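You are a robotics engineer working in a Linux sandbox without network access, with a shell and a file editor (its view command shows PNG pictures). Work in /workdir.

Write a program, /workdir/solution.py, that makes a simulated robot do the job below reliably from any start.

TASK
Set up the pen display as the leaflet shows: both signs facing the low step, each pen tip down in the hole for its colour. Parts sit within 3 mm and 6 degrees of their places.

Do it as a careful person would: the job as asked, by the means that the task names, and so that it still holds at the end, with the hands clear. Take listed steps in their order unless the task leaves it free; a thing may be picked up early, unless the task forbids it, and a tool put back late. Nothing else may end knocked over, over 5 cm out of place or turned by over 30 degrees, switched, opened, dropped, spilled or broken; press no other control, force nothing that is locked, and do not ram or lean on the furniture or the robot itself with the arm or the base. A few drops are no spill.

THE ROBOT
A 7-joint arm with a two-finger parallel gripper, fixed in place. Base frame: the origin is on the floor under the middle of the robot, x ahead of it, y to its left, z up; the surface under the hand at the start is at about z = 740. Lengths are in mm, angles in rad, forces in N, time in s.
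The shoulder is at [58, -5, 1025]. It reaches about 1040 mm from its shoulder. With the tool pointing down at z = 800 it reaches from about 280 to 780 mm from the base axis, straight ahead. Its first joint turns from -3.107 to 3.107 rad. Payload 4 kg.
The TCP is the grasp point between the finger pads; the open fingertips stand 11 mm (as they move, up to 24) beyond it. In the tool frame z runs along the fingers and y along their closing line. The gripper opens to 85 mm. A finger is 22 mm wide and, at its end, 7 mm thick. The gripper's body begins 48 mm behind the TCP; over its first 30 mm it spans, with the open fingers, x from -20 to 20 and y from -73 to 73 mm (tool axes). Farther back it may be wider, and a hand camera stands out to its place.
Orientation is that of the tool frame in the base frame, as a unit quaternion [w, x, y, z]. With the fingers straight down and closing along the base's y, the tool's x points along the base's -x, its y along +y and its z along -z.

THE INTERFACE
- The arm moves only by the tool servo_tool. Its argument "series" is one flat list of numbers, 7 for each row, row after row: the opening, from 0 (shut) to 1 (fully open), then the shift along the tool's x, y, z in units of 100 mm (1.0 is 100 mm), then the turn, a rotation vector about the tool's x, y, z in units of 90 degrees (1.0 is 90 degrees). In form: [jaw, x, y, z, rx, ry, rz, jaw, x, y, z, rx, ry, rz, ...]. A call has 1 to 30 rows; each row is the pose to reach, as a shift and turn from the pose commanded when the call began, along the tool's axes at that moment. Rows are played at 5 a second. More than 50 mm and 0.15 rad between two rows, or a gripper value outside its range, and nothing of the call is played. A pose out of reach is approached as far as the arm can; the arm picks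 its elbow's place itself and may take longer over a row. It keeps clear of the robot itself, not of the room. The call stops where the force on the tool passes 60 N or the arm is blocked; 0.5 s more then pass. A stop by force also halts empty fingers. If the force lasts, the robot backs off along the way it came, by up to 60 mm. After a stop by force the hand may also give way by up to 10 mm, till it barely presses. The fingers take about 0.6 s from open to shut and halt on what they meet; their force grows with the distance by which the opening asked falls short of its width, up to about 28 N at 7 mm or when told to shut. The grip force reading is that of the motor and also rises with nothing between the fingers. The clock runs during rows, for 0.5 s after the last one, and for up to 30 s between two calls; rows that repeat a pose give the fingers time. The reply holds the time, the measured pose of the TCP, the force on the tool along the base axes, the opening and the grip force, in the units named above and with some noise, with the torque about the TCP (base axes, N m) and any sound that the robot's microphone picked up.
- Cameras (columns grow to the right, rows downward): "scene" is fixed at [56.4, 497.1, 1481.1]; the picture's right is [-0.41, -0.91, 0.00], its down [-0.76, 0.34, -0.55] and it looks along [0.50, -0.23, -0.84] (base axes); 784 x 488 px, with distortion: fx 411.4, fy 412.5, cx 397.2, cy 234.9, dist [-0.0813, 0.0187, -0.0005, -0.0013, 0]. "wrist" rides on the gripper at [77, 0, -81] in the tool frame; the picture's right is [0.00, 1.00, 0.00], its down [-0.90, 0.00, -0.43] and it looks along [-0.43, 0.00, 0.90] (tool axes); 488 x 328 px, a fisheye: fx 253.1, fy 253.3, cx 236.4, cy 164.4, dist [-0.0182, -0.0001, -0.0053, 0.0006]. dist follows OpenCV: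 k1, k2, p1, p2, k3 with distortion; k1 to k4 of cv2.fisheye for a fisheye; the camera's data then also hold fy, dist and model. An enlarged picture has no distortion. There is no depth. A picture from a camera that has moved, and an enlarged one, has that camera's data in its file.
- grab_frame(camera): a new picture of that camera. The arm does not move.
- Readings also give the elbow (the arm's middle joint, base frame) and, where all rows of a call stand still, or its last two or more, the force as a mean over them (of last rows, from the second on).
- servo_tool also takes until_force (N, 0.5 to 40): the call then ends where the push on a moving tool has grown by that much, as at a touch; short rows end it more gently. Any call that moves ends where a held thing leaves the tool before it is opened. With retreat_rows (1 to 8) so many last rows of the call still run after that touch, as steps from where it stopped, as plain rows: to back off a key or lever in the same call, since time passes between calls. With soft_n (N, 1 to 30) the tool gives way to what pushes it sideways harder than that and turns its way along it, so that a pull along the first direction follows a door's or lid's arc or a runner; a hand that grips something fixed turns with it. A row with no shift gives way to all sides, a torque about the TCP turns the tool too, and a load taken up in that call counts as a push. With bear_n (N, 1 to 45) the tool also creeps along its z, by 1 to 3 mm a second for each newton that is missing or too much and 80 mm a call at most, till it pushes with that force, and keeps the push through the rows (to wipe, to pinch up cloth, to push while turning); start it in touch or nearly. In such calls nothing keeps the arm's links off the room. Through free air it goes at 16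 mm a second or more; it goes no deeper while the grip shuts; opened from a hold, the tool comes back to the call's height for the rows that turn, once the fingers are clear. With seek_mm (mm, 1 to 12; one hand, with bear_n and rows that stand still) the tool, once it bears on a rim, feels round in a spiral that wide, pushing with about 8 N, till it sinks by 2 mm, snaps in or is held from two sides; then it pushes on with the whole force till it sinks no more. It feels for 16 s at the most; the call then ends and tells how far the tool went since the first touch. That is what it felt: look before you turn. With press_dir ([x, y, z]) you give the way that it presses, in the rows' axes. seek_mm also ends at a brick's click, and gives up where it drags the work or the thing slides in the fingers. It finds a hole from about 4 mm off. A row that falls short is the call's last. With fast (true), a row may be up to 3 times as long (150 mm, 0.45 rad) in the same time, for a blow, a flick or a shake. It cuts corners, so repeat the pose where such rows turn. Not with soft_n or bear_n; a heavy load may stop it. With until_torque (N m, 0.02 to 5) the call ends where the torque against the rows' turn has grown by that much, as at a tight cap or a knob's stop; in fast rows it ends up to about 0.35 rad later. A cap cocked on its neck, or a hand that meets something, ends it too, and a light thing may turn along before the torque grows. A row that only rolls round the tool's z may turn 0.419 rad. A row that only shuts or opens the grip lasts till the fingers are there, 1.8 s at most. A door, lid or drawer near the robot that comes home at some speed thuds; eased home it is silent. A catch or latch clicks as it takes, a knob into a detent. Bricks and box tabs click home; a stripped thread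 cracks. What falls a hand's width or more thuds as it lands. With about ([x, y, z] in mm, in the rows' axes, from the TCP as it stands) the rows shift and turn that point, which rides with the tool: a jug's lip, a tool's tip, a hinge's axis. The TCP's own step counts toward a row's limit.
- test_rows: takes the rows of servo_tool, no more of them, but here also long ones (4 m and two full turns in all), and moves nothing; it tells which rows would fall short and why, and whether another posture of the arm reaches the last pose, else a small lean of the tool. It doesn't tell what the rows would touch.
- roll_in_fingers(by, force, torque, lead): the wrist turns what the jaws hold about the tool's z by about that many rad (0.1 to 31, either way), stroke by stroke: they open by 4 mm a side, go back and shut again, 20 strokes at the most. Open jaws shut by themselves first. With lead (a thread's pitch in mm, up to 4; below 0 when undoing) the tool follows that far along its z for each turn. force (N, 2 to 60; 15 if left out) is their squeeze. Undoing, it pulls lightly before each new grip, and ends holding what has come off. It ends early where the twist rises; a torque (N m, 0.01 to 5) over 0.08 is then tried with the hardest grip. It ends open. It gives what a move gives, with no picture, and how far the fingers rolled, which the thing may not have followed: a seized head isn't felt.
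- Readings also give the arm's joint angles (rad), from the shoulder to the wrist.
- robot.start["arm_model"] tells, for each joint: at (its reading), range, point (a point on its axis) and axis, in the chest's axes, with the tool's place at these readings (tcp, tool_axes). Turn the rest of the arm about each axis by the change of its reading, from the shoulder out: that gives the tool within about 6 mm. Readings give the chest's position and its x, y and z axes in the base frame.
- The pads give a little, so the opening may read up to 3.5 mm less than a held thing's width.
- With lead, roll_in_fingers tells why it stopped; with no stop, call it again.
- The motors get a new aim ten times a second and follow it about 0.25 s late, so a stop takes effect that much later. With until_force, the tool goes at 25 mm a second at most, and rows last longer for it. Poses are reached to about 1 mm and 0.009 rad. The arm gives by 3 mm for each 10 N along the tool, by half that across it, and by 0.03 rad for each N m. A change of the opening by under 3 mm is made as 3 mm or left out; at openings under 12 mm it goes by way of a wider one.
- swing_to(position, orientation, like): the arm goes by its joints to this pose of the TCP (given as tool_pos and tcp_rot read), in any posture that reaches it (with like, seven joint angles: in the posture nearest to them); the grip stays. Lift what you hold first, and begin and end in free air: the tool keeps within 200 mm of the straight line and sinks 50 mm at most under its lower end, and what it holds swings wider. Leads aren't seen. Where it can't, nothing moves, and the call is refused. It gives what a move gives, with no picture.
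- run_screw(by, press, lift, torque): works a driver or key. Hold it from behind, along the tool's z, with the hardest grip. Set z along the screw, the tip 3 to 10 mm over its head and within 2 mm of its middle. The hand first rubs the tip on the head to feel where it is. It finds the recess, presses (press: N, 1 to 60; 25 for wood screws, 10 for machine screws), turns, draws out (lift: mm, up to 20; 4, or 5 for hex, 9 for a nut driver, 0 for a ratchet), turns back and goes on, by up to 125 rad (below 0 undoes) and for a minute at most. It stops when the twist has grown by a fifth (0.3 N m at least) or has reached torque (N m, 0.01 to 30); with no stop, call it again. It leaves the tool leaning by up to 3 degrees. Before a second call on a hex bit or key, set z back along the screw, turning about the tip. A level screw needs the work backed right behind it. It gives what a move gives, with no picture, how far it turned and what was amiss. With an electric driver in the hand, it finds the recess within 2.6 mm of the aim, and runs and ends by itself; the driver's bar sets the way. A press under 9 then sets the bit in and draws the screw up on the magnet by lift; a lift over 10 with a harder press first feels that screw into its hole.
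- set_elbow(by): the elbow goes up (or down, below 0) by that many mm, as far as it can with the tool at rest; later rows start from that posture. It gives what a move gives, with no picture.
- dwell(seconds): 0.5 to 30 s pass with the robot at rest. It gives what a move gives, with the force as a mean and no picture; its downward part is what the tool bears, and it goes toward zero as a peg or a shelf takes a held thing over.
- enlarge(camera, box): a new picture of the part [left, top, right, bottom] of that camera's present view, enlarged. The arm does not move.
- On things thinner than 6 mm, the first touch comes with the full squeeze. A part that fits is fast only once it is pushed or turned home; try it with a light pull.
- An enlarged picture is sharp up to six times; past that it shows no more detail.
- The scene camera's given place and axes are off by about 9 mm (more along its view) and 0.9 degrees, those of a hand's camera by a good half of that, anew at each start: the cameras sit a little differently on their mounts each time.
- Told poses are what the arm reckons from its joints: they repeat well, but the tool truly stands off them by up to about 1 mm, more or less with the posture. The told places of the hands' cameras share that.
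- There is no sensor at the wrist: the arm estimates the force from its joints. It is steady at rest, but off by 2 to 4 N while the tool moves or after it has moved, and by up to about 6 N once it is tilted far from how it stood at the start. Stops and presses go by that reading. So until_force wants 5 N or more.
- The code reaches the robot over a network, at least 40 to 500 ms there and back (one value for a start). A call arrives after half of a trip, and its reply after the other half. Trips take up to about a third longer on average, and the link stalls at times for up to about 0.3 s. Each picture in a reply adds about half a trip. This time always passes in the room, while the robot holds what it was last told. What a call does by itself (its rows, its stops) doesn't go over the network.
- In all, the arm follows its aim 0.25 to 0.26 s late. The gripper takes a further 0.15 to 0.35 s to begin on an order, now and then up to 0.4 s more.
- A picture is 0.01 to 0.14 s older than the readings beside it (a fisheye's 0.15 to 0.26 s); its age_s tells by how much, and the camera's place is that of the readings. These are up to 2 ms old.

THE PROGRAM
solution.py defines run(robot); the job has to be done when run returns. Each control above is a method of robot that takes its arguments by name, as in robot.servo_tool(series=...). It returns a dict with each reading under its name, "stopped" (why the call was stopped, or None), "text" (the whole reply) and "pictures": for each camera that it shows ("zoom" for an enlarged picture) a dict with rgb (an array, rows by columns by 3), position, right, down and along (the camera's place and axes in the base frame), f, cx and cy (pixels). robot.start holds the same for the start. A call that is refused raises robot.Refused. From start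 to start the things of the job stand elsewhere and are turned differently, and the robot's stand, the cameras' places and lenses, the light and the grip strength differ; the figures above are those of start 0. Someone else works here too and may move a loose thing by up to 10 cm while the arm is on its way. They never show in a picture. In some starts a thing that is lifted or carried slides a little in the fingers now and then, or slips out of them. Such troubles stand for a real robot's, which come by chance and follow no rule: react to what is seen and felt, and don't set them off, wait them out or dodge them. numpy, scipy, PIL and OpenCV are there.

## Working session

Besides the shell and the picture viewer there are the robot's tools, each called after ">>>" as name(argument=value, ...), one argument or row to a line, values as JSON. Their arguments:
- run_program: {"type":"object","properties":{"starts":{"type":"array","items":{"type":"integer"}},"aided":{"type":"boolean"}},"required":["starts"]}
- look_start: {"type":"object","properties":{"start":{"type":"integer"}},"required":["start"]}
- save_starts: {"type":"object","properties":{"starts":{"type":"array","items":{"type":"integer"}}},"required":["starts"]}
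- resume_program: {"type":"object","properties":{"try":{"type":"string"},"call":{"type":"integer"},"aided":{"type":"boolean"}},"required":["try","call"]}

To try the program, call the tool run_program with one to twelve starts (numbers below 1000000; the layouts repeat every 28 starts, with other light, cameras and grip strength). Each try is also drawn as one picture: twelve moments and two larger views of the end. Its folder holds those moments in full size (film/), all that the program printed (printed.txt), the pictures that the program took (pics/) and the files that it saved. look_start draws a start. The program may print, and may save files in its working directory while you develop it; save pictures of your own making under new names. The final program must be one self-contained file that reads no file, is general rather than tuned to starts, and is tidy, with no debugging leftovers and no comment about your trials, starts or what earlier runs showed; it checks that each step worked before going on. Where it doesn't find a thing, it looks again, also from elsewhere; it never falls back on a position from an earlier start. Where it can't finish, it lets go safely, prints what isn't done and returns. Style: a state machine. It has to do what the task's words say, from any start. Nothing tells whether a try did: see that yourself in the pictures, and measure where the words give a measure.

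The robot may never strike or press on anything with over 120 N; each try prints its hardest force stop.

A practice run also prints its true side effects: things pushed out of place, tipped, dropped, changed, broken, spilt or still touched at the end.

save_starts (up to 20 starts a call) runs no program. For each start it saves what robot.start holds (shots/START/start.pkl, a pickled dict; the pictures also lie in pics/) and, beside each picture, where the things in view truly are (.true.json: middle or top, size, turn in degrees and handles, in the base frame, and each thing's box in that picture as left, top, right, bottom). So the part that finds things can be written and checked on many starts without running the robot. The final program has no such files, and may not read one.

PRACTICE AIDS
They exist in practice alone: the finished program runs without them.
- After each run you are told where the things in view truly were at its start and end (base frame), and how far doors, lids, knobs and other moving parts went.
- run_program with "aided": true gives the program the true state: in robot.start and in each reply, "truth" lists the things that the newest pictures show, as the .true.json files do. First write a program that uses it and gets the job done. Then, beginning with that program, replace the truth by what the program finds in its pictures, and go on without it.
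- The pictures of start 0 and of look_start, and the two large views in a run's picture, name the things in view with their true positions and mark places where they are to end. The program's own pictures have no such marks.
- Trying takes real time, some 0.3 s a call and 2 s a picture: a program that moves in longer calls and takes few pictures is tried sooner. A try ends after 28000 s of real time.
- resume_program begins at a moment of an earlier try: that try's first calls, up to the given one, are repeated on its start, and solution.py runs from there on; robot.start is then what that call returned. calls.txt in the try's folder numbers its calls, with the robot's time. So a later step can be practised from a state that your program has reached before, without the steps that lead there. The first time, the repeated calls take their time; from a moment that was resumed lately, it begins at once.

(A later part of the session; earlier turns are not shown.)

>>> run_program(
  starts=[15,17,18,19,20,22,23,25,26,27],
  aided=true,
)

```text
start 15: the program ran to its end; ended at 595 s after 301 calls; force stops 0; side effects: none; picture: runs/016_start15/film.png
truly, at the start (base frame, mm): resin base middle [436.0, 457.0, 752.0], turned 36.0 degrees; stepped side middle [196.0, 758.0, 846.0], turned -49.0 degrees; stepped side middle [245.0, 701.0, 846.0], turned -49.0 degrees; riser block middle [294.0, 651.0, 777.0], turned 41.0 degrees; pen rail middle [121.0, 594.0, 770.0], turned -49.0 degrees; pen rail middle [164.0, 631.0, 770.0], turned -49.0 degrees; header sign middle [672.0, 346.0, 775.0], turned -45.0 degrees; price sign middle [626.0, 301.0, 766.0], turned -45.0 degrees; green click pen middle [568.0, 160.0, 830.0], turned -45.0 degrees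; blue click pen middle [568.0, 245.0, 830.0], turned -45.0 degrees; purple click pen middle [484.0, 242.0, 830.0], turned -45.0 degrees; red click pen middle [612.0, 200.0, 830.0], turned -45.0 degrees; gold click pen middle [526.0, 287.0, 830.0], turned -45.0 degrees; pink click pen middle [526.0, 202.0, 830.0], turned -45.0 degrees; pen and sign board middle [598.0, 272.0, 769.0], turned -45.0 degrees
truly, at the end (base frame, mm): resin base middle [436.0, 457.0, 752.0], turned 36.0 degrees; stepped side middle [496.0, 501.0, 852.0], turned 36.0 degrees; stepped side middle [375.0, 413.0, 852.0], turned 36.0 degrees; riser block middle [422.0, 476.0, 777.0], turned 36.0 degrees; pen rail middle [449.0, 439.0, 816.0], turned -144.0 degrees; pen rail middle [422.0, 476.0, 848.0], turned -144.0 degrees; header sign middle [403.0, 503.0, 953.0], turned 36.0 degrees; price sign middle [467.0, 413.0, 784.0], turned 36.0 degrees; green click pen middle [389.0, 453.0, 862.0], turned -54.0 degrees; blue click pen middle [420.0, 476.0, 862.0], turned -54.0 degrees; purple click pen middle [456.0, 499.0, 862.0], turned -54.0 degrees; red click pen middle [416.0, 418.0, 830.0], turned -54.0 degrees; gold click pen middle [448.0, 441.0, 830.0], turned -55.0 degrees; pink click pen middle [481.0, 465.0, 830.0], turned -54.0 degrees; pen display leaflet middle [655.0, 647.0, 873.0], turned -55.0 degrees; pen and sign board middle [598.0, 272.0, 769.0], turned -45.0 degrees
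The pen display is set up.
VERDICT ok

start 17: the program ran to its end; ended at 640 s after 297 calls; force stops 0; side effects: none; picture: runs/016_start17/film.png
truly, at the start (base frame, mm): resin base middle [406.0, 406.0, 752.0], turned 142.0 degrees; stepped side middle [157.0, 691.0, 846.0], turned -70.0 degrees; stepped side middle [182.0, 620.0, 846.0], turned -70.0 degrees; riser block middle [194.0, 546.0, 777.0], turned -163.0 degrees; pen rail middle [27.0, 565.0, 770.0], turned -70.0 degrees; pen rail middle [81.0, 584.0, 770.0], turned -70.0 degrees; header sign middle [636.0, 240.0, 775.0], turned -45.0 degrees; price sign middle [590.0, 194.0, 766.0], turned -45.0 degrees; green click pen middle [533.0, 54.0, 830.0], turned -45.0 degrees; blue click pen middle [533.0, 138.0, 830.0], turned -45.0 degrees; purple click pen middle [449.0, 136.0, 830.0], turned -45.0 degrees; red click pen middle [576.0, 94.0, 830.0], turned -45.0 degrees; gold click pen middle [490.0, 181.0, 830.0], turned -45.0 degrees; pink click pen middle [490.0, 96.0, 830.0], turned -45.0 degrees; pen and sign board middle [562.0, 166.0, 769.0], turned -45.0 degrees
truly, at the end (base frame, mm): resin base middle [406.0, 406.0, 752.0], turned 142.0 degrees; stepped side middle [346.0, 452.0, 852.0], turned 142.0 degrees; stepped side middle [464.0, 359.0, 852.0], turned 142.0 degrees; riser block middle [391.0, 387.0, 777.0], turned 142.0 degrees; pen rail middle [419.0, 423.0, 816.0], turned -38.0 degrees; pen rail middle [391.0, 387.0, 848.0], turned -38.0 degrees; header sign middle [370.0, 362.0, 953.0], turned 142.0 degrees; price sign middle [439.0, 449.0, 784.0], turned 142.0 degrees; green click pen middle [424.0, 362.0, 862.0], turned -38.0 degrees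; blue click pen middle [389.0, 386.0, 862.0], turned -38.0 degrees; purple click pen middle [359.0, 413.0, 862.0], turned -38.0 degrees; red click pen middle [452.0, 399.0, 830.0], turned -38.0 degrees; gold click pen middle [420.0, 424.0, 830.0], turned -38.0 degrees; pink click pen middle [386.0, 447.0, 830.0], turned -38.0 degrees; pen display leaflet middle [548.0, 632.0, 873.0], turned -39.0 degrees
The pen display is set up.
VERDICT ['blue pen 2.6mm 2deg', 'pink pen 2.5mm 3deg']

start 18: the program ran to its end; ended at 575 s after 286 calls; force stops 0; side effects: none; picture: runs/016_start18/film.png
truly, at the start (base frame, mm): resin base middle [295.0, 482.0, 752.0], turned -147.0 degrees; stepped side middle [82.0, 725.0, 846.0], turned -45.0 degrees; stepped side middle [135.0, 672.0, 846.0], turned -45.0 degrees; riser block middle [187.0, 626.0, 777.0], turned 45.0 degrees; pen rail middle [19.0, 556.0, 770.0], turned -45.0 degrees; pen rail middle [59.0, 597.0, 770.0], turned -45.0 degrees; header sign middle [593.0, 329.0, 775.0], turned -53.0 degrees; price sign middle [541.0, 290.0, 766.0], turned -53.0 degrees; green click pen middle [464.0, 159.0, 830.0], turned -53.0 degrees; blue click pen middle [476.0, 243.0, 830.0], turned -53.0 degrees; purple click pen middle [393.0, 252.0, 830.0], turned -53.0 degrees; red click pen middle [513.0, 193.0, 830.0], turned -53.0 degrees; gold click pen middle [440.0, 291.0, 830.0], turned -53.0 degrees; pink click pen middle [428.0, 207.0, 830.0], turned -53.0 degrees; stand parts board middle [95.0, 633.0, 753.0], turned -45.0 degrees; pen and sign board middle [509.0, 266.0, 769.0], turned -53.0 degrees
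truly, at the end (base frame, mm): resin base middle [295.0, 482.0, 752.0], turned -147.0 degrees; stepped side middle [232.0, 441.0, 852.0], turned -147.0 degrees; stepped side middle [358.0, 522.0, 852.0], turned -147.0 degrees; riser block middle [308.0, 462.0, 777.0], turned 33.0 degrees; pen rail middle [282.0, 500.0, 816.0], turned -147.0 degrees; pen rail middle [308.0, 462.0, 848.0], turned -147.0 degrees; header sign middle [325.0, 434.0, 953.0], turned -148.0 degrees; price sign middle [266.0, 528.0, 784.0], turned -147.0 degrees; green click pen middle [342.0, 482.0, 862.0], turned 33.0 degrees; blue click pen middle [307.0, 460.0, 862.0], turned 33.0 degrees; purple click pen middle [274.0, 438.0, 862.0], turned 32.0 degrees; red click pen middle [318.0, 521.0, 830.0], turned 33.0 degrees; gold click pen middle [281.0, 500.0, 830.0], turned 32.0 degrees; pink click pen middle [248.0, 479.0, 830.0], turned 33.0 degrees; pen display leaflet middle [522.0, 683.0, 873.0], turned -44.0 degrees; stand parts board middle [95.0, 633.0, 753.0], turned -45.0 degrees
The pen display is set up.
VERDICT ok

start 19: the program ran to its end; ended at 758 s after 318 calls; force stops 0; side effects: none; picture: runs/016_start19/film.png
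truly, at the start (base frame, mm): resin base middle [370.0, 368.0, 752.0], turned -53.0 degrees; stepped side middle [147.0, 635.0, 846.0], turned -43.0 degrees; stepped side middle [202.0, 583.0, 846.0], turned -43.0 degrees; riser block middle [255.0, 538.0, 777.0], turned 47.0 degrees; pen rail middle [89.0, 464.0, 770.0], turned -43.0 degrees; pen rail middle [128.0, 505.0, 770.0], turned -43.0 degrees; header sign middle [660.0, 238.0, 775.0], turned -51.0 degrees; price sign middle [609.0, 197.0, 766.0], turned -51.0 degrees; green click pen middle [537.0, 64.0, 830.0], turned -51.0 degrees; blue click pen middle [546.0, 148.0, 830.0], turned -51.0 degrees; purple click pen middle [462.0, 155.0, 830.0], turned -51.0 degrees; red click pen middle [584.0, 99.0, 830.0], turned -51.0 degrees; gold click pen middle [508.0, 195.0, 830.0], turned -51.0 degrees; pink click pen middle [499.0, 110.0, 830.0], turned -51.0 degrees; pen and sign board middle [578.0, 172.0, 769.0], turned -51.0 degrees
truly, at the end (base frame, mm): resin base middle [370.0, 368.0, 752.0], turned -53.0 degrees; stepped side middle [416.0, 309.0, 852.0], turned -53.0 degrees; stepped side middle [326.0, 429.0, 852.0], turned -53.0 degrees; riser block middle [390.0, 383.0, 777.0], turned -53.0 degrees; pen rail middle [353.0, 355.0, 816.0], turned -53.0 degrees; pen rail middle [390.0, 383.0, 848.0], turned -53.0 degrees; header sign middle [416.0, 402.0, 953.0], turned -53.0 degrees; price sign middle [327.0, 336.0, 784.0], turned -53.0 degrees; green click pen middle [364.0, 415.0, 862.0], turned 127.0 degrees; blue click pen middle [388.0, 384.0, 862.0], turned 127.0 degrees; purple click pen middle [416.0, 351.0, 862.0], turned 127.0 degrees; red click pen middle [329.0, 385.0, 830.0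], turned 127.0 degrees; gold click pen middle [353.0, 353.0, 830.0], turned 127.0 degrees; pink click pen middle [378.0, 325.0, 830.0], turned 126.0 degrees; pen display leaflet middle [628.0, 535.0, 873.0], turned -48.0 degrees; pen and sign board middle [578.0, 172.0, 769.0], turned -51.0 degrees
carry riser: the fingers are empty
The pen display is set up.
VERDICT ['green pen 2.8mm 2deg', 'blue pen 3.1mm 2deg']

start 20: the program ran to its end; ended at 572 s after 284 calls; force stops 0; side effects: none; picture: runs/016_start20/film.png
truly, at the start (base frame, mm): resin base middle [425.0, 399.0, 752.0], turned -139.0 degrees; stepped side middle [210.0, 689.0, 846.0], turned -27.0 degrees; stepped side middle [277.0, 655.0, 846.0], turned -27.0 degrees; riser block middle [341.0, 627.0, 777.0], turned 63.0 degrees; pen rail middle [203.0, 509.0, 770.0], turned -27.0 degrees; pen rail middle [229.0, 560.0, 770.0], turned -27.0 degrees; header sign middle [679.0, 324.0, 775.0], turned -41.0 degrees; price sign middle [636.0, 275.0, 766.0], turned -41.0 degrees; green click pen middle [588.0, 130.0, 830.0], turned -41.0 degrees; blue click pen middle [582.0, 215.0, 830.0], turned -41.0 degrees; purple click pen middle [499.0, 207.0, 830.0], turned -41.0 degrees; red click pen middle [629.0, 173.0, 830.0], turned -41.0 degrees; gold click pen middle [537.0, 255.0, 830.0], turned -41.0 degrees; pink click pen middle [543.0, 170.0, 830.0], turned -41.0 degrees; stand parts board middle [252.0, 605.0, 753.0], turned -27.0 degrees
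truly, at the end (base frame, mm): resin base middle [425.0, 399.0, 752.0], turned -139.0 degrees; stepped side middle [369.0, 349.0, 852.0], turned -139.0 degrees; stepped side middle [483.0, 447.0, 852.0], turned -139.0 degrees; riser block middle [440.0, 380.0, 777.0], turned 41.0 degrees; pen rail middle [412.0, 415.0, 816.0], turned -139.0 degrees; pen rail middle [441.0, 380.0, 848.0], turned -139.0 degrees; header sign middle [463.0, 356.0, 953.0], turned -139.0 degrees; price sign middle [390.0, 440.0, 784.0], turned -139.0 degrees; green click pen middle [471.0, 404.0, 862.0], turned 42.0 degrees; blue click pen middle [443.0, 380.0, 862.0], turned 41.0 degrees; purple click pen middle [413.0, 354.0, 862.0], turned 41.0 degrees; red click pen middle [443.0, 441.0, 830.0], turned 40.0 degrees; gold click pen middle [412.0, 413.0, 830.0], turned 42.0 degrees; pink click pen middle [383.0, 389.0, 830.0], turned 40.0 degrees; pen and sign board middle [610.0, 245.0, 769.0], turned -41.0 degrees; stand parts board middle [252.0, 605.0, 753.0], turned -27.0 degrees
The pen display is set up.
VERDICT ['green pen 3.1mm 2deg', 'gold pen 2.8mm 2deg']

start 22: the program ran to its end; ended at 644 s after 292 calls; force stops 0; side effects: none; picture: runs/016_start22/film.png
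truly, at the start (base frame, mm): resin base middle [476.0, 323.0, 752.0], turned -31.0 degrees; stepped side middle [191.0, 563.0, 846.0], turned -41.0 degrees; stepped side middle [248.0, 513.0, 846.0], turned -41.0 degrees; riser block middle [303.0, 470.0, 777.0], turned 49.0 degrees; pen rail middle [140.0, 390.0, 770.0], turned -41.0 degrees; pen rail middle [177.0, 433.0, 770.0], turned -41.0 degrees; header sign middle [704.0, 157.0, 775.0], turned -47.0 degrees; price sign middle [657.0, 113.0, 766.0], turned -47.0 degrees; green click pen middle [595.0, -26.0, 830.0], turned -47.0 degrees; blue click pen middle [597.0, 59.0, 830.0], turned -47.0 degrees; purple click pen middle [514.0, 59.0, 830.0], turned -47.0 degrees; red click pen middle [639.0, 13.0, 830.0], turned -47.0 degrees; gold click pen middle [556.0, 103.0, 830.0], turned -47.0 degrees; pink click pen middle [553.0, 18.0, 830.0], turned -47.0 degrees; pen and sign board middle [628.0, 86.0, 769.0], turned -47.0 degrees
truly, at the end (base frame, mm): resin base middle [476.0, 323.0, 752.0], turned -31.0 degrees; stepped side middle [540.0, 285.0, 852.0], turned -31.0 degrees; stepped side middle [412.0, 363.0, 852.0], turned -31.0 degrees; riser block middle [488.0, 344.0, 777.0], turned -31.0 degrees; pen rail middle [463.0, 304.0, 816.0], turned -31.0 degrees; pen rail middle [488.0, 343.0, 848.0], turned -31.0 degrees; header sign middle [505.0, 372.0, 953.0], turned -31.0 degrees; price sign middle [448.0, 277.0, 784.0], turned -31.0 degrees; green click pen middle [454.0, 366.0, 862.0], turned -122.0 degrees; blue click pen middle [488.0, 341.0, 862.0], turned -121.0 degrees; purple click pen middle [522.0, 321.0, 862.0], turned -121.0 degrees; red click pen middle [429.0, 327.0, 830.0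], turned -121.0 degrees; gold click pen middle [465.0, 305.0, 830.0], turned -121.0 degrees; pink click pen middle [497.0, 283.0, 830.0], turned -31.0 degrees; pen display leaflet middle [612.0, 543.0, 873.0], turned -38.0 degrees; pen and sign board middle [628.0, 86.0, 769.0], turned -47.0 degrees
The pen display is set up.
VERDICT ['blue pen 2.8mm 2deg']

start 23: the program ran to its end; ended at 378 s after 178 calls; force stops 0; side effects: none; picture: runs/016_start23/film.png
truly, at the start (base frame, mm): resin base middle [432.0, 329.0, 752.0], turned -132.0 degrees; stepped side middle [238.0, 635.0, 846.0], turned -47.0 degrees; stepped side middle [289.0, 580.0, 846.0], turned -47.0 degrees; riser block middle [382.0, 514.0, 777.0], turned 143.0 degrees; pen rail middle [168.0, 469.0, 770.0], turned -47.0 degrees; pen rail middle [210.0, 507.0, 770.0], turned -47.0 degrees; header sign middle [740.0, 261.0, 775.0], turned -49.0 degrees; price sign middle [691.0, 218.0, 766.0], turned -49.0 degrees; green click pen middle [624.0, 81.0, 830.0], turned -49.0 degrees; blue click pen middle [630.0, 166.0, 830.0], turned -49.0 degrees; purple click pen middle [546.0, 169.0, 830.0], turned -49.0 degrees; red click pen middle [671.0, 118.0, 830.0], turned -49.0 degrees; gold click pen middle [590.0, 211.0, 830.0], turned -49.0 degrees; pink click pen middle [585.0, 126.0, 830.0], turned -49.0 degrees; pen and sign board middle [661.0, 192.0, 769.0], turned -49.0 degrees
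truly, at the end (base frame, mm): resin base middle [432.0, 329.0, 752.0], turned -132.0 degrees; stepped side middle [382.0, 273.0, 852.0], turned -132.0 degrees; stepped side middle [483.0, 384.0, 852.0], turned -132.0 degrees; riser block middle [449.0, 313.0, 777.0], turned 47.0 degrees; pen rail middle [172.0, 471.0, 770.0], turned -50.0 degrees; pen rail middle [210.0, 507.0, 770.0], turned -47.0 degrees; header sign middle [740.0, 261.0, 775.0], turned -49.0 degrees; price sign middle [691.0, 218.0, 766.0], turned -49.0 degrees; green click pen middle [624.0, 81.0, 830.0], turned -49.0 degrees; blue click pen middle [630.0, 166.0, 830.0], turned -49.0 degrees; purple click pen middle [546.0, 169.0, 830.0], turned -49.0 degrees; red click pen middle [671.0, 118.0, 830.0], turned -49.0 degrees; gold click pen middle [590.0, 211.0, 830.0], turned -49.0 degrees; pink click pen middle [585.0, 126.0, 830.0], turned -49.0 degrees; stand parts board middle [248.0, 542.0, 753.0], turned -47.0 degrees
carry low rail: the fingers are empty
approach low rail: no grasp takes it from where it lies to its place
approach low rail: no grasp takes it from where it lies to its place
approach low rail: no grasp takes it from where it lies to its place
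approach low rail: no grasp takes it from where it lies to its place
Not done: low rail, high rail, price sign, header sign, green pen, blue pen, purple pen, red pen, gold pen, pink pen
VERDICT ['low rail 265.6mm 0deg', 'high rail 317.2mm 0deg', 'price sign 334.5mm 0deg', 'header sign 321.6mm 0deg', 'green pen 302.9mm 1deg', 'blue pen 235.7mm 1deg', 'purple pen 172.1mm 1deg', 'red pen 343.6mm 1deg', 'gold pen 220.1mm 1deg', 'pink pen 273.0mm 1deg']

start 25: the program ran to its end; ended at 1067 s after 493 calls; force stops 0; side effects: none; picture: runs/016_start25/film.png
truly, at the start (base frame, mm): resin base middle [358.0, 274.0, 752.0], turned 48.0 degrees; stepped side middle [203.0, 629.0, 846.0], turned -57.0 degrees; stepped side middle [244.0, 566.0, 846.0], turned -57.0 degrees; riser block middle [286.0, 510.0, 777.0], turned 33.0 degrees; pen rail middle [107.0, 476.0, 770.0], turned -57.0 degrees; pen rail middle [155.0, 508.0, 770.0], turned -57.0 degrees; header sign middle [700.0, 231.0, 775.0], turned -48.0 degrees; price sign middle [651.0, 188.0, 766.0], turned -48.0 degrees; green click pen middle [586.0, 50.0, 830.0], turned -48.0 degrees; blue click pen middle [591.0, 135.0, 830.0], turned -48.0 degrees; purple click pen middle [507.0, 137.0, 830.0], turned -48.0 degrees; red click pen middle [632.0, 88.0, 830.0], turned -48.0 degrees; gold click pen middle [551.0, 180.0, 830.0], turned -48.0 degrees; pink click pen middle [546.0, 95.0, 830.0], turned -48.0 degrees; pen and sign board middle [622.0, 161.0, 769.0], turned -48.0 degrees; pen display leaflet middle [670.0, 538.0, 873.0], turned -45.0 degrees
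truly, at the end (base frame, mm): resin base middle [361.0, 269.0, 752.0], turned 45.0 degrees; stepped side middle [414.0, 323.0, 852.0], turned 45.0 degrees; stepped side middle [308.0, 217.0, 852.0], turned 45.0 degrees; riser block middle [345.0, 287.0, 777.0], turned 45.0 degrees; pen rail middle [377.0, 254.0, 816.0], turned -135.0 degrees; pen rail middle [142.0, 488.0, 770.0], turned -70.0 degrees; header sign middle [700.0, 231.0, 775.0], turned -48.0 degrees; price sign middle [651.0, 188.0, 766.0], turned -48.0 degrees; green click pen middle [586.0, 50.0, 830.0], turned -48.0 degrees; blue click pen middle [591.0, 135.0, 830.0], turned -48.0 degrees; purple click pen middle [507.0, 137.0, 830.0], turned -48.0 degrees; red click pen middle [632.0, 88.0, 830.0], turned -48.0 degrees; gold click pen middle [551.0, 180.0, 830.0], turned -48.0 degrees; pink click pen middle [546.0, 95.0, 830.0], turned -48.0 degrees; stand parts board middle [200.0, 532.0, 753.0], turned -57.0 degrees
calibrate : the views of the base disagree
calibrate : the views of the base disagree
calibrate : the views of the base disagree
calibrate : the views of the base disagree
calibrate : the views of the base disagree
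calibrate : the views of the base disagree
calibrate : the views of the base disagree
calibrate : the views of the base disagree
calibrate : the views of the base disagree
calibrate : the views of the base disagree
calibrate : the views of the base disagree
calibrate : the views of the base disagree
calibrate : the views of the base disagree
calibrate : the views of the base disagree
approach riser: it is not where it was
carry high rail: the fingers are empty
approach high rail: no grasp takes it from where it lies to its place
approach high rail: no grasp takes it from where it lies to its place
approach high rail: no grasp takes it from where it lies to its place
approach high rail: no grasp takes it from where it lies to its place
Not done: high rail, price sign, header sign, green pen, blue pen, purple pen, red pen, gold pen, pink pen
VERDICT ['high rail 55.7mm 0deg', 'price sign 255.9mm 0deg', 'header sign 426.2mm 0deg', 'green pen 342.1mm 1deg', 'blue pen 291.1mm 1deg', 'purple pen 224.8mm 1deg', 'red pen 314.9mm 1deg', 'gold pen 189.2mm 1deg', 'pink pen 234.1mm 1deg']

start 26: the program ran to its end; ended at 607 s after 286 calls; force stops 0; side effects: none; picture: runs/016_start26/film.png
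truly, at the start (base frame, mm): resin base middle [413.0, 279.0, 752.0], turned 45.0 degrees; stepped side middle [251.0, 660.0, 846.0], turned -65.0 degrees; stepped side middle [283.0, 592.0, 846.0], turned -65.0 degrees; riser block middle [305.0, 476.0, 777.0], turned 85.0 degrees; pen rail middle [135.0, 522.0, 770.0], turned -65.0 degrees; pen rail middle [186.0, 546.0, 770.0], turned -65.0 degrees; header sign middle [699.0, 234.0, 775.0], turned -50.0 degrees; price sign middle [650.0, 192.0, 766.0], turned -50.0 degrees; green click pen middle [580.0, 56.0, 830.0], turned -50.0 degrees; blue click pen middle [587.0, 141.0, 830.0], turned -50.0 degrees; purple click pen middle [504.0, 146.0, 830.0], turned -50.0 degrees; red click pen middle [627.0, 93.0, 830.0], turned -50.0 degrees; gold click pen middle [549.0, 187.0, 830.0], turned -50.0 degrees; pink click pen middle [541.0, 102.0, 830.0], turned -50.0 degrees; pen and sign board middle [619.0, 166.0, 769.0], turned -50.0 degrees
truly, at the end (base frame, mm): resin base middle [413.0, 279.0, 752.0], turned 45.0 degrees; stepped side middle [465.0, 333.0, 852.0], turned 45.0 degrees; stepped side middle [359.0, 227.0, 852.0], turned 45.0 degrees; riser block middle [396.0, 297.0, 777.0], turned 45.0 degrees; pen rail middle [428.0, 265.0, 816.0], turned -135.0 degrees; pen rail middle [396.0, 297.0, 848.0], turned -135.0 degrees; header sign middle [372.0, 320.0, 953.0], turned 45.0 degrees; price sign middle [451.0, 242.0, 784.0], turned 45.0 degrees; green click pen middle [366.0, 269.0, 862.0], turned -45.0 degrees; blue click pen middle [396.0, 299.0, 862.0], turned -45.0 degrees; purple click pen middle [424.0, 323.0, 862.0], turned -45.0 degrees; red click pen middle [401.0, 236.0, 830.0], turned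 -45.0 degrees; gold click pen middle [428.0, 266.0, 830.0], turned -45.0 degrees; pink click pen middle [455.0, 294.0, 830.0], turned -46.0 degrees; pen and sign board middle [619.0, 166.0, 769.0], turned -50.0 degrees
The pen display is set up.
VERDICT ok

start 27: the program ran to its end; ended at 625 s after 285 calls; force stops 0; side effects: none; picture: runs/016_start27/film.png
truly, at the start (base frame, mm): resin base middle [441.0, 266.0, 752.0], turned 52.0 degrees; stepped side middle [203.0, 604.0, 846.0], turned -47.0 degrees; stepped side middle [255.0, 550.0, 846.0], turned -47.0 degrees; riser block middle [322.0, 458.0, 777.0], turned -133.0 degrees; pen rail middle [135.0, 437.0, 770.0], turned -47.0 degrees; pen rail middle [177.0, 476.0, 770.0], turned -47.0 degrees; header sign middle [720.0, 173.0, 775.0], turned -50.0 degrees; price sign middle [671.0, 131.0, 766.0], turned -50.0 degrees; green click pen middle [602.0, -5.0, 830.0], turned -50.0 degrees; blue click pen middle [609.0, 79.0, 830.0], turned -50.0 degrees; purple click pen middle [525.0, 84.0, 830.0], turned -50.0 degrees; red click pen middle [648.0, 31.0, 830.0], turned -50.0 degrees; gold click pen middle [570.0, 125.0, 830.0], turned -50.0 degrees; pink click pen middle [563.0, 40.0, 830.0], turned -50.0 degrees; pen and sign board middle [640.0, 105.0, 769.0], turned -50.0 degrees
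truly, at the end (base frame, mm): resin base middle [441.0, 267.0, 752.0], turned 52.0 degrees; stepped side middle [486.0, 327.0, 852.0], turned 52.0 degrees; stepped side middle [394.0, 208.0, 852.0], turned 52.0 degrees; riser block middle [422.0, 281.0, 777.0], turned -128.0 degrees; pen rail middle [458.0, 253.0, 816.0], turned -128.0 degrees; pen rail middle [422.0, 281.0, 848.0], turned -128.0 degrees; header sign middle [396.0, 302.0, 953.0], turned 52.0 degrees; price sign middle [483.0, 234.0, 784.0], turned 52.0 degrees; green click pen middle [395.0, 249.0, 862.0], turned -38.0 degrees; blue click pen middle [420.0, 281.0, 862.0], turned -38.0 degrees; purple click pen middle [447.0, 312.0, 862.0], turned -38.0 degrees; red click pen middle [433.0, 220.0, 830.0], turned -38.0 degrees; gold click pen middle [457.0, 255.0, 830.0], turned -38.0 degrees; pink click pen middle [481.0, 286.0, 830.0], turned -38.0 degrees; pen display leaflet middle [655.0, 482.0, 873.0], turned -41.0 degrees; pen and sign board middle [640.0, 105.0, 769.0], turned -50.0 degrees
The pen display is set up.
VERDICT ok
```

```bash
cd /workdir/runs; echo ---19; grep -n -B12 -A45 TROUBLE 016_start19/log.txt | cut -c1-220 | head -90; echo ---23; grep -n -B12 -A40 -m1 TROUBLE 016_start23/log.txt | cut -c1-260
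```

```text
---19
57-[170] check right side
58-  part [-0.237 -0.201  0.009 -0.     0.001 -0.002] 0.84 125
59-  settle [-0.237 -0.201  0.009 -0.     0.001 -0.002]
60-[170] choose right side
61-[170] approach riser
62-  plan base [   1.     3.1   22.4    6.  -152.6   11. ]
63-  way 18.0 level 956
64-  part [-0.255 -0.17   0.381  0.     0.    -0.   ] 0.98 183
65-[180] take riser
66-  grip 36.0 [-0.7  0.   0.6] [ 0.34   0.088 -1.061 -0.     0.007  0.001]
67-[188] carry riser
68-  way 18.0 level 1020
69:TROUBLE the fingers are empty 190.2 0.0 stopped in row 5: the held thing left the tool; the commanded pose is now the measured one
70-[190] recover riser
71-[194] survey riser
72-  holder base [ 0.061  0.576  0.5    0.002 -0.001 -0.003] 0.88 829
73-  holder pen board [ 0.579  0.374 -0.257  0.001 -0.    -0.001] 0.94 718
74-  holder parts board [-0.261  0.374  0.557  0.    -0.    -0.003] 0.97 653
75-[209] search riser
76-  guesses [([259.4, 539.8, 758.6, 0.0, -0.0, -2.3], np.float64(0.96), 240), ([264.9, 535.5, 742.5, 0.0, -0.1, -2.3], np.float64(0.78), 147), ([266.0, 547.0, 759.1, 0.0, -0.0, -2.3], np.float64(0.7), 174), ([273.2, 544
77-  loose [np.float64(0.988)]
78-  confirm [259.181 539.89  757.73    0.004   0.001  -2.335] 0.99 478
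79-[224] choose riser
80-[224] approach riser
81-  plan base [   1.     3.1   22.2    6.  -150.3   11. ]
82-  part [-0.006 -0.163  0.296  0.     0.    -0.   ] 0.98 183
83-[229] take riser
84-  grip 36.0 [-0.4 -1.3 -1.7] [ 0.668  0.754 -0.502  0.006  0.005  0.001]
85-[238] carry riser
86-  way 18.0 level 1020
87-  part [ 0.731 -0.163  0.25  -0.    -0.    -0.002] 0.97 114
88-  holder base [-0.015 -0.413 -0.033  0.001  0.    -0.001] 0.86 376
89-[258] insert riser
90-  holder base [-0.369  0.536  0.011  0.    -0.    -0.001] 0.8 206
91-  down  [-0.258  0.379  0.405  0.001  0.004  0.002] [ 0.758 -3.676  1.8  ]
92-  part [ 0.003 -0.144 -0.259 -0.    -0.004 -0.   ] 0.86 88
93-  seen  [-0.256  0.235  0.146  0.001  0.     0.002]
94-[263] release riser
95-[268] check riser
96-  part [-0.479  0.213  0.116  0.     0.     0.001] 1.0 172
97-  settle [-0.479  0.213  0.116  0.     0.     0.001]
98-[268] choose riser
99-[268] approach low rail
100-  plan base [   1.     0.     2.    14.  -246.5   11. ]
101-  way 19.6 level 984
102-  part [ 0.415 -0.39  -0.19   0.    -0.002  0.001] 0.99 254
103-[280] take low rail
104-  grip 36.0 [-0.5 -2.1 -0.4] [ 0.116  0.258 -0.164  0.     0.002  0.002]
105-[288] carry low rail
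106-  way 18.0 level 887
107-  part [-0.294  0.37  -2.725  0.001 -0.022 -0.003] 0.65 92
108-  part [-0.46   0.342 -1.86   0.002 -0.076 -0.005] 0.83 115
109-  holder base [-0.072 -0.382 -0.034 -0.    -0.001  0.003] 0.87 377
110-[299] insert low rail
111-  holder base [ 0.043  0.011  0.099  0.    -0.001 -0.   ] 0.89 364
112-  down  [ 0.074 -0.115  0.082 -0.001 -0.     0.005] [-0.217 -1.96   2.8  ]
113-  part [ 0.136  0.108 -0.096  0.     0.004  0.   ] 0.8 102
114-  seen  [ 0.209 -0.006 -0.013 -0.     0.003  0.005]
---23
77-[199] check riser
78-  part [ 0.088  0.051 -0.093 -0.    -0.001 -0.006] 0.97 167
79-  settle [ 0.088  0.051 -0.093 -0.    -0.001 -0.006]
80-[199] choose riser
81-[199] approach low rail
82-  plan base [   1.     0.     2.    14.  -217.8   11. ]
83-  way 18.2 level 889
84-  part [ 0.035  0.426  0.145 -0.    -0.001 -0.   ] 1.0 256
85-[205] take low rail
86-  grip 35.9 [-1.4  1.  -0.3] [ 0.208  0.151  0.043  0.001 -0.001  0.002]
87-[212] carry low rail
88-  way 18.0 level 887
89:TROUBLE the fingers are empty 213.5 0.0 stopped in row 7: the held thing left the tool; the commanded pose is now the measured one
90-[214] recover low rail
91-[217] survey low rail
92-  holder base [-0.139 -0.281  0.394 -0.001  0.     0.002] 0.91 885
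93-  holder pen board [-0.221 -0.052  0.411  0.001  0.     0.   ] 0.89 676
94-  holder parts board [-0.024 -0.547  0.204 -0.     0.     0.   ] 0.76 377
95-[230] search low rail
96-  guesses [([171.9, 471.2, 766.2, 0.0, -0.0, -0.9], np.float64(1.0), 345), ([172.5, 470.9, 763.0, -0.0, 0.0, 2.3], np.float64(1.0), 339), ([164.8, 480.1, 762.1, -0.0, -0.0, 2.3], np.float64(0.76), 256), ([183.8, 457.3, 762.4, 0.0, 0.0, -0.9], np.float64(0.7
97-  loose [np.float64(0.87)]
98-  confirm [171.895 471.366 766.292   0.012  -0.005  -0.873] 0.87 507
99-  settle [ 1.036  5.064  0.499  0.012  0.001 -0.045]
100-[244] choose low rail
101-[244] approach low rail
102-TROUBLE no grasp takes it from where it lies to its place 244.4 15.9 None
103-[244] recover low rail
104-[249] survey low rail
105-  holder base [-0.574  0.167 -0.23  -0.002  0.001  0.   ] 0.93 961
106-  holder pen board [-0.174  0.194 -0.057  0.001  0.    -0.   ] 0.91 743
107-  holder parts board [-0.349  0.689 -0.047 -0.001  0.     0.   ] 0.9 434
108-[262] search low rail
109-  guesses [([171.8, 470.7, 766.1, -0.0, -0.0, -0.9], np.float64(1.0), 345), ([172.3, 470.4, 762.9, -0.0, 0.0, 2.3], np.float64(1.0), 338), ([166.3, 477.5, 761.9, 0.0, -0.0, 2.3], np.float64(0.75), 252), ([183.6, 456.8, 762.3, 0.0, 0.0, -0.9], np.float64(0.
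110-  loose [np.float64(0.87)]
111-  confirm [171.699 471.472 765.875   0.011  -0.002  -0.873] 0.87 510
112-  settle [ 1.147  4.301  0.129  0.01   0.003 -0.045]
113-[281] choose low rail
114-[281] approach low rail
115-TROUBLE no grasp takes it from where it lies to its place 280.8 21.9 None
116-[281] recover low rail
117-[286] survey low rail
118-  holder base [ 0.107 -0.318  0.035 -0.001  0.001 -0.   ] 0.92 953
119-  holder pen board [ 0.094  0.022 -0.125  0.001  0.     0.   ] 0.92 750
120-  holder parts board [-0.009  0.096  0.078 -0.001  0.    -0.   ] 0.91 443
121-[299] search low rail
122-  guesses [([171.6, 470.9, 766.2, -0.0, -0.0, -0.9], np.float64(1.0), 345), ([172.1, 470.6, 762.8, -0.0, 0.0, 2.3], np.float64(0.99), 337), ([164.5, 479.7, 762.1, -0.0, 0.0, 2.3], np.float64(0.74), 252), ([183.5, 457.0, 762.3, 0.0, 0.0, -0.9], np.float64(0
123-  loose [np.float64(0.873)]
124-  confirm [171.844 471.364 766.11    0.011  -0.004  -0.873] 0.87 514
125-  settle [ 1.343  4.24   0.286  0.012  0.001 -0.045]
126-[318] choose low rail
127-[318] approach low rail
128-TROUBLE no grasp takes it from where it lies to its place 317.9 28.1 None
129-[318] recover low rail
```

```bash
cd /workdir/runs; head -60 016_start25/log.txt | cut -c1-220; grep -n -B12 -A40 "fingers are empty" 016_start25/log.txt | cut -c1-260
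```

```text
cwd /workdir/runs/016_start25 ['arm_model', 'chest axes', 'chest position', 'elbow', 'force', 'grip_width', 'gripper_force', 'joint angles', 'pictures', 'stopped', 't', 'tcp_rot', 'text', 'tool_pos', 'truth', 'wrist_torq
[0] find_base 
  spot base [358.356 268.662 754.236  -0.002   0.007   0.833] 0.98 381
[3] calibrate 
  base [357.353 273.8   763.991  -0.      0.      0.834] residual 64.2859079082769 [np.float64(0.99), np.float64(1.0), np.float64(0.99), np.float64(0.64), np.float64(0.84), np.float64(0.99)] [  0.586  -0.104 -11.159  -0.
TROUBLE the views of the base disagree 34.2 85.2 None
[34] recover 
[39] find_base 
  spot base [353.033 271.181 753.949   0.005   0.009   0.831] 0.98 411
[44] calibrate 
  base [357.375 273.672 763.992  -0.      0.      0.833] residual 18.55017839611604 [np.float64(0.99), np.float64(1.0), np.float64(0.99), np.float64(0.99), np.float64(0.85), np.float64(1.0)] [  0.811  -0.037 -11.167  -0.
TROUBLE the views of the base disagree 76.1 85.2 None
[76] recover 
[81] find_base 
  spot base [352.674 270.692 753.789   0.005   0.009   0.832] 0.98 409
[85] calibrate 
  base [357.502 273.673 763.988  -0.      0.      0.831] residual 18.486106602808434 [np.float64(0.99), np.float64(1.0), np.float64(0.99), np.float64(0.99), np.float64(0.84), np.float64(0.99)] [  1.123   0.369 -11.005  -
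TROUBLE the views of the base disagree 117.2 85.2 None
[117] recover 
[122] find_base 
  spot base [352.936 270.896 753.974   0.006   0.01    0.831] 0.98 409
[126] calibrate 
  base [357.43  273.461 763.989  -0.      0.      0.832] residual 18.217133574985006 [np.float64(0.99), np.float64(1.0), np.float64(0.99), np.float64(0.99), np.float64(0.84), np.float64(1.0)] [  0.657  -0.052 -11.187  -0
TROUBLE the views of the base disagree 159.1 85.2 None
[159] recover 
[164] find_base 
  spot base [353.237 270.755 753.828   0.006   0.009   0.832] 0.98 408
[168] calibrate 
  base [357.468 273.57  763.99   -0.      0.      0.83 ] residual 18.49639646685738 [np.float64(0.99), np.float64(1.0), np.float64(0.99), np.float64(0.99), np.float64(0.83), np.float64(1.0)] [  1.162   0.14  -11.119  -0.
TROUBLE the views of the base disagree 200.2 85.2 None
[200] recover 
[205] find_base 
  spot base [352.93  270.616 753.723   0.007   0.009   0.832] 0.98 408
[209] calibrate 
  base [357.502 273.531 763.991  -0.      0.      0.832] residual 16.954577040426127 [np.float64(0.99), np.float64(1.0), np.float64(0.99), np.float64(0.99), np.float64(0.83), np.float64(1.0)] [  0.603  -0.378 -11.202  -0
TROUBLE the views of the base disagree 241.2 85.2 None
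[241] recover 
[246] find_base 
  spot base [353.167 270.831 753.948   0.006   0.009   0.832] 0.98 408
[250] calibrate 
  base [357.677 273.496 763.991  -0.      0.      0.834] residual 17.978711196336246 [np.float64(1.0), np.float64(1.0), np.float64(0.99), np.float64(0.99), np.float64(0.85), np.float64(1.0)] [  0.737   0.257 -11.234  -0.
TROUBLE the views of the base disagree 282.2 85.2 None
[282] recover 
[287] find_base 
  spot base [353.203 270.867 753.682   0.006   0.008   0.832] 0.95 399
[291] calibrate 
  base [357.573 273.617 763.988  -0.      0.      0.834] residual 18.703302814778244 [np.float64(0.99), np.float64(1.0), np.float64(0.99), np.float64(0.99), np.float64(0.84), np.float64(1.0)] [  0.778   0.161 -11.244  -0
TROUBLE the views of the base disagree 324.6 85.2 None
[325] recover 
[330] find_base 
  spot base [353.233 270.55  753.949   0.006   0.009   0.832] 0.98 408
[334] calibrate 
  base [357.543 273.532 763.991  -0.     -0.      0.83 ] residual 218.62956298152915 [np.float64(0.99), np.float64(1.0), np.float64(0.84), np.float64(0.99), np.float64(0.84), np.float64(1.0)] [  1.364   0.058 -11.184  -0
TROUBLE the views of the base disagree 368.5 85.2 None
[368] recover 
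[373] find_base 
  spot base [353.032 270.643 753.824   0.006   0.01    0.831] 0.98 409
[378] calibrate 
  base [357.524 273.64  763.992  -0.      0.      0.828] residual 18.28476216663769 [np.float64(0.99), np.float64(1.0), np.float64(0.99), np.float64(0.99), np.float64(0.83), np.float64(1.0)] [  1.152  -0.274 -11.128  -0.
TROUBLE the views of the base disagree 411.2 85.2 None
210-[887] choose low rail
211-[887] approach high rail
212-  plan base [   1.     3.1    6.3    7.  -210.    11. ]
213-  way 23.7 level 953
214-  part [-0.258  0.     0.284  0.    -0.001  0.   ] 1.0 239
215-[894] take high rail
216-  grip 36.0 [ 0.  -0.8 -0.8] [-0.023  0.829 -0.873 -0.005  0.004 -0.006]
217-[902] carry high rail
218-  way 18.0 level 997
219-  travel stop stopped in row 8: the held thing left the tool; the commanded pose is now the measured one [ 0.77   0.883 -1.335  1.335  0.852  1.539  0.138]
220-  travel miss 291.2418056537914 1.3558392941667188 stopped in row 8: the held thing left the tool; the commanded pose is now the measured one [ 0.77   0.883 -1.335  1.335  0.852  1.539  0.138]
221-  way 18.0 level 997
222:TROUBLE the fingers are empty 909.0 0.0 None
223-[909] recover high rail
224-[913] survey high rail
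225-  holder base [ 0.047 -0.499  0.084 -0.001 -0.001  0.001] 0.89 893
226-  holder pen board [-0.078  0.599  0.005  0.001  0.     0.   ] 0.9 670
227-  holder parts board [-0.324 -0.693  0.439 -0.     0.    -0.   ] 1.0 235
228-[926] search high rail
229-  guesses [([283.8, 293.6, 740.3, -0.0, 0.0, 0.8], np.float64(0.7), 121)]
230-  way 30.0 level 1079
231-  way 29.3 level 1004
232-  loose [np.float64(0.769)]
233-  confirm [285.121 289.35  734.712  -0.145  -0.049   0.789] 0.77 183
234-[945] choose high rail
235-[945] approach high rail
236-TROUBLE no grasp takes it from where it lies to its place 945.1 15.9 None
237-[945] recover high rail
238-[950] survey high rail
239-  holder base [ 0.13   0.297 -0.053 -0.002 -0.001 -0.   ] 0.89 942
240-  holder pen board [ 0.317 -0.594 -0.102  0.001 -0.    -0.   ] 0.94 762
241-  holder parts board [ 0.399  0.29  -0.124  0.    -0.    -0.001] 1.0 232
242-[963] search high rail
243-  guesses [([318.0, 312.3, 760.3, -0.1, -0.0, 0.8], np.float64(0.81), 239), ([326.8, 321.1, 759.9, -0.1, -0.0, 0.8], np.float64(0.78), 240), ([338.4, 332.9, 760.1, -0.1, -0.0, 0.8], np.float64(0.75), 238), ([297.3, 291.6, 760.2, -0.1, -0.0, 0.8], np.float6
244-  way 30.0 level 1079
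245-  way 26.9 level 963
246-  loose [np.float64(0.71)]
247-  confirm [318.667 312.273 759.622  -0.143  -0.058   0.786] 0.71 238
248-[984] choose high rail
249-[984] approach high rail
250-TROUBLE no grasp takes it from where it lies to its place 983.6 21.9 None
251-[984] recover high rail
252-[989] survey high rail
253-  holder base [ 0.047  0.435  0.008 -0.001 -0.001  0.   ] 0.88 885
254-  holder pen board [-0.676  0.373  0.055  0.    -0.     0.   ] 0.93 758
255-  holder parts board [-0.1   -0.59   0.138 -0.    -0.     0.   ] 1.0 240
256-[1002] search high rail
257-  guesses [([323.4, 317.8, 760.6, -0.1, -0.0, 0.8], np.float64(0.79), 242), ([297.2, 291.4, 760.4, -0.1, -0.0, 0.8], np.float64(0.75), 233), ([331.5, 326.1, 761.0, -0.1, -0.0, 0.8], np.float64(0.73), 231), ([309.8, 303.9, 760.3, -0.1, -0.0, 0.8], np.float6
258-  way 30.0 level 1079
259-  way 25.8 level 964
260-  loose [np.float64(0.664)]
261-  confirm [323.859 317.3   759.386  -0.147  -0.059   0.785] 0.66 249
262-[1022] choose high rail
```

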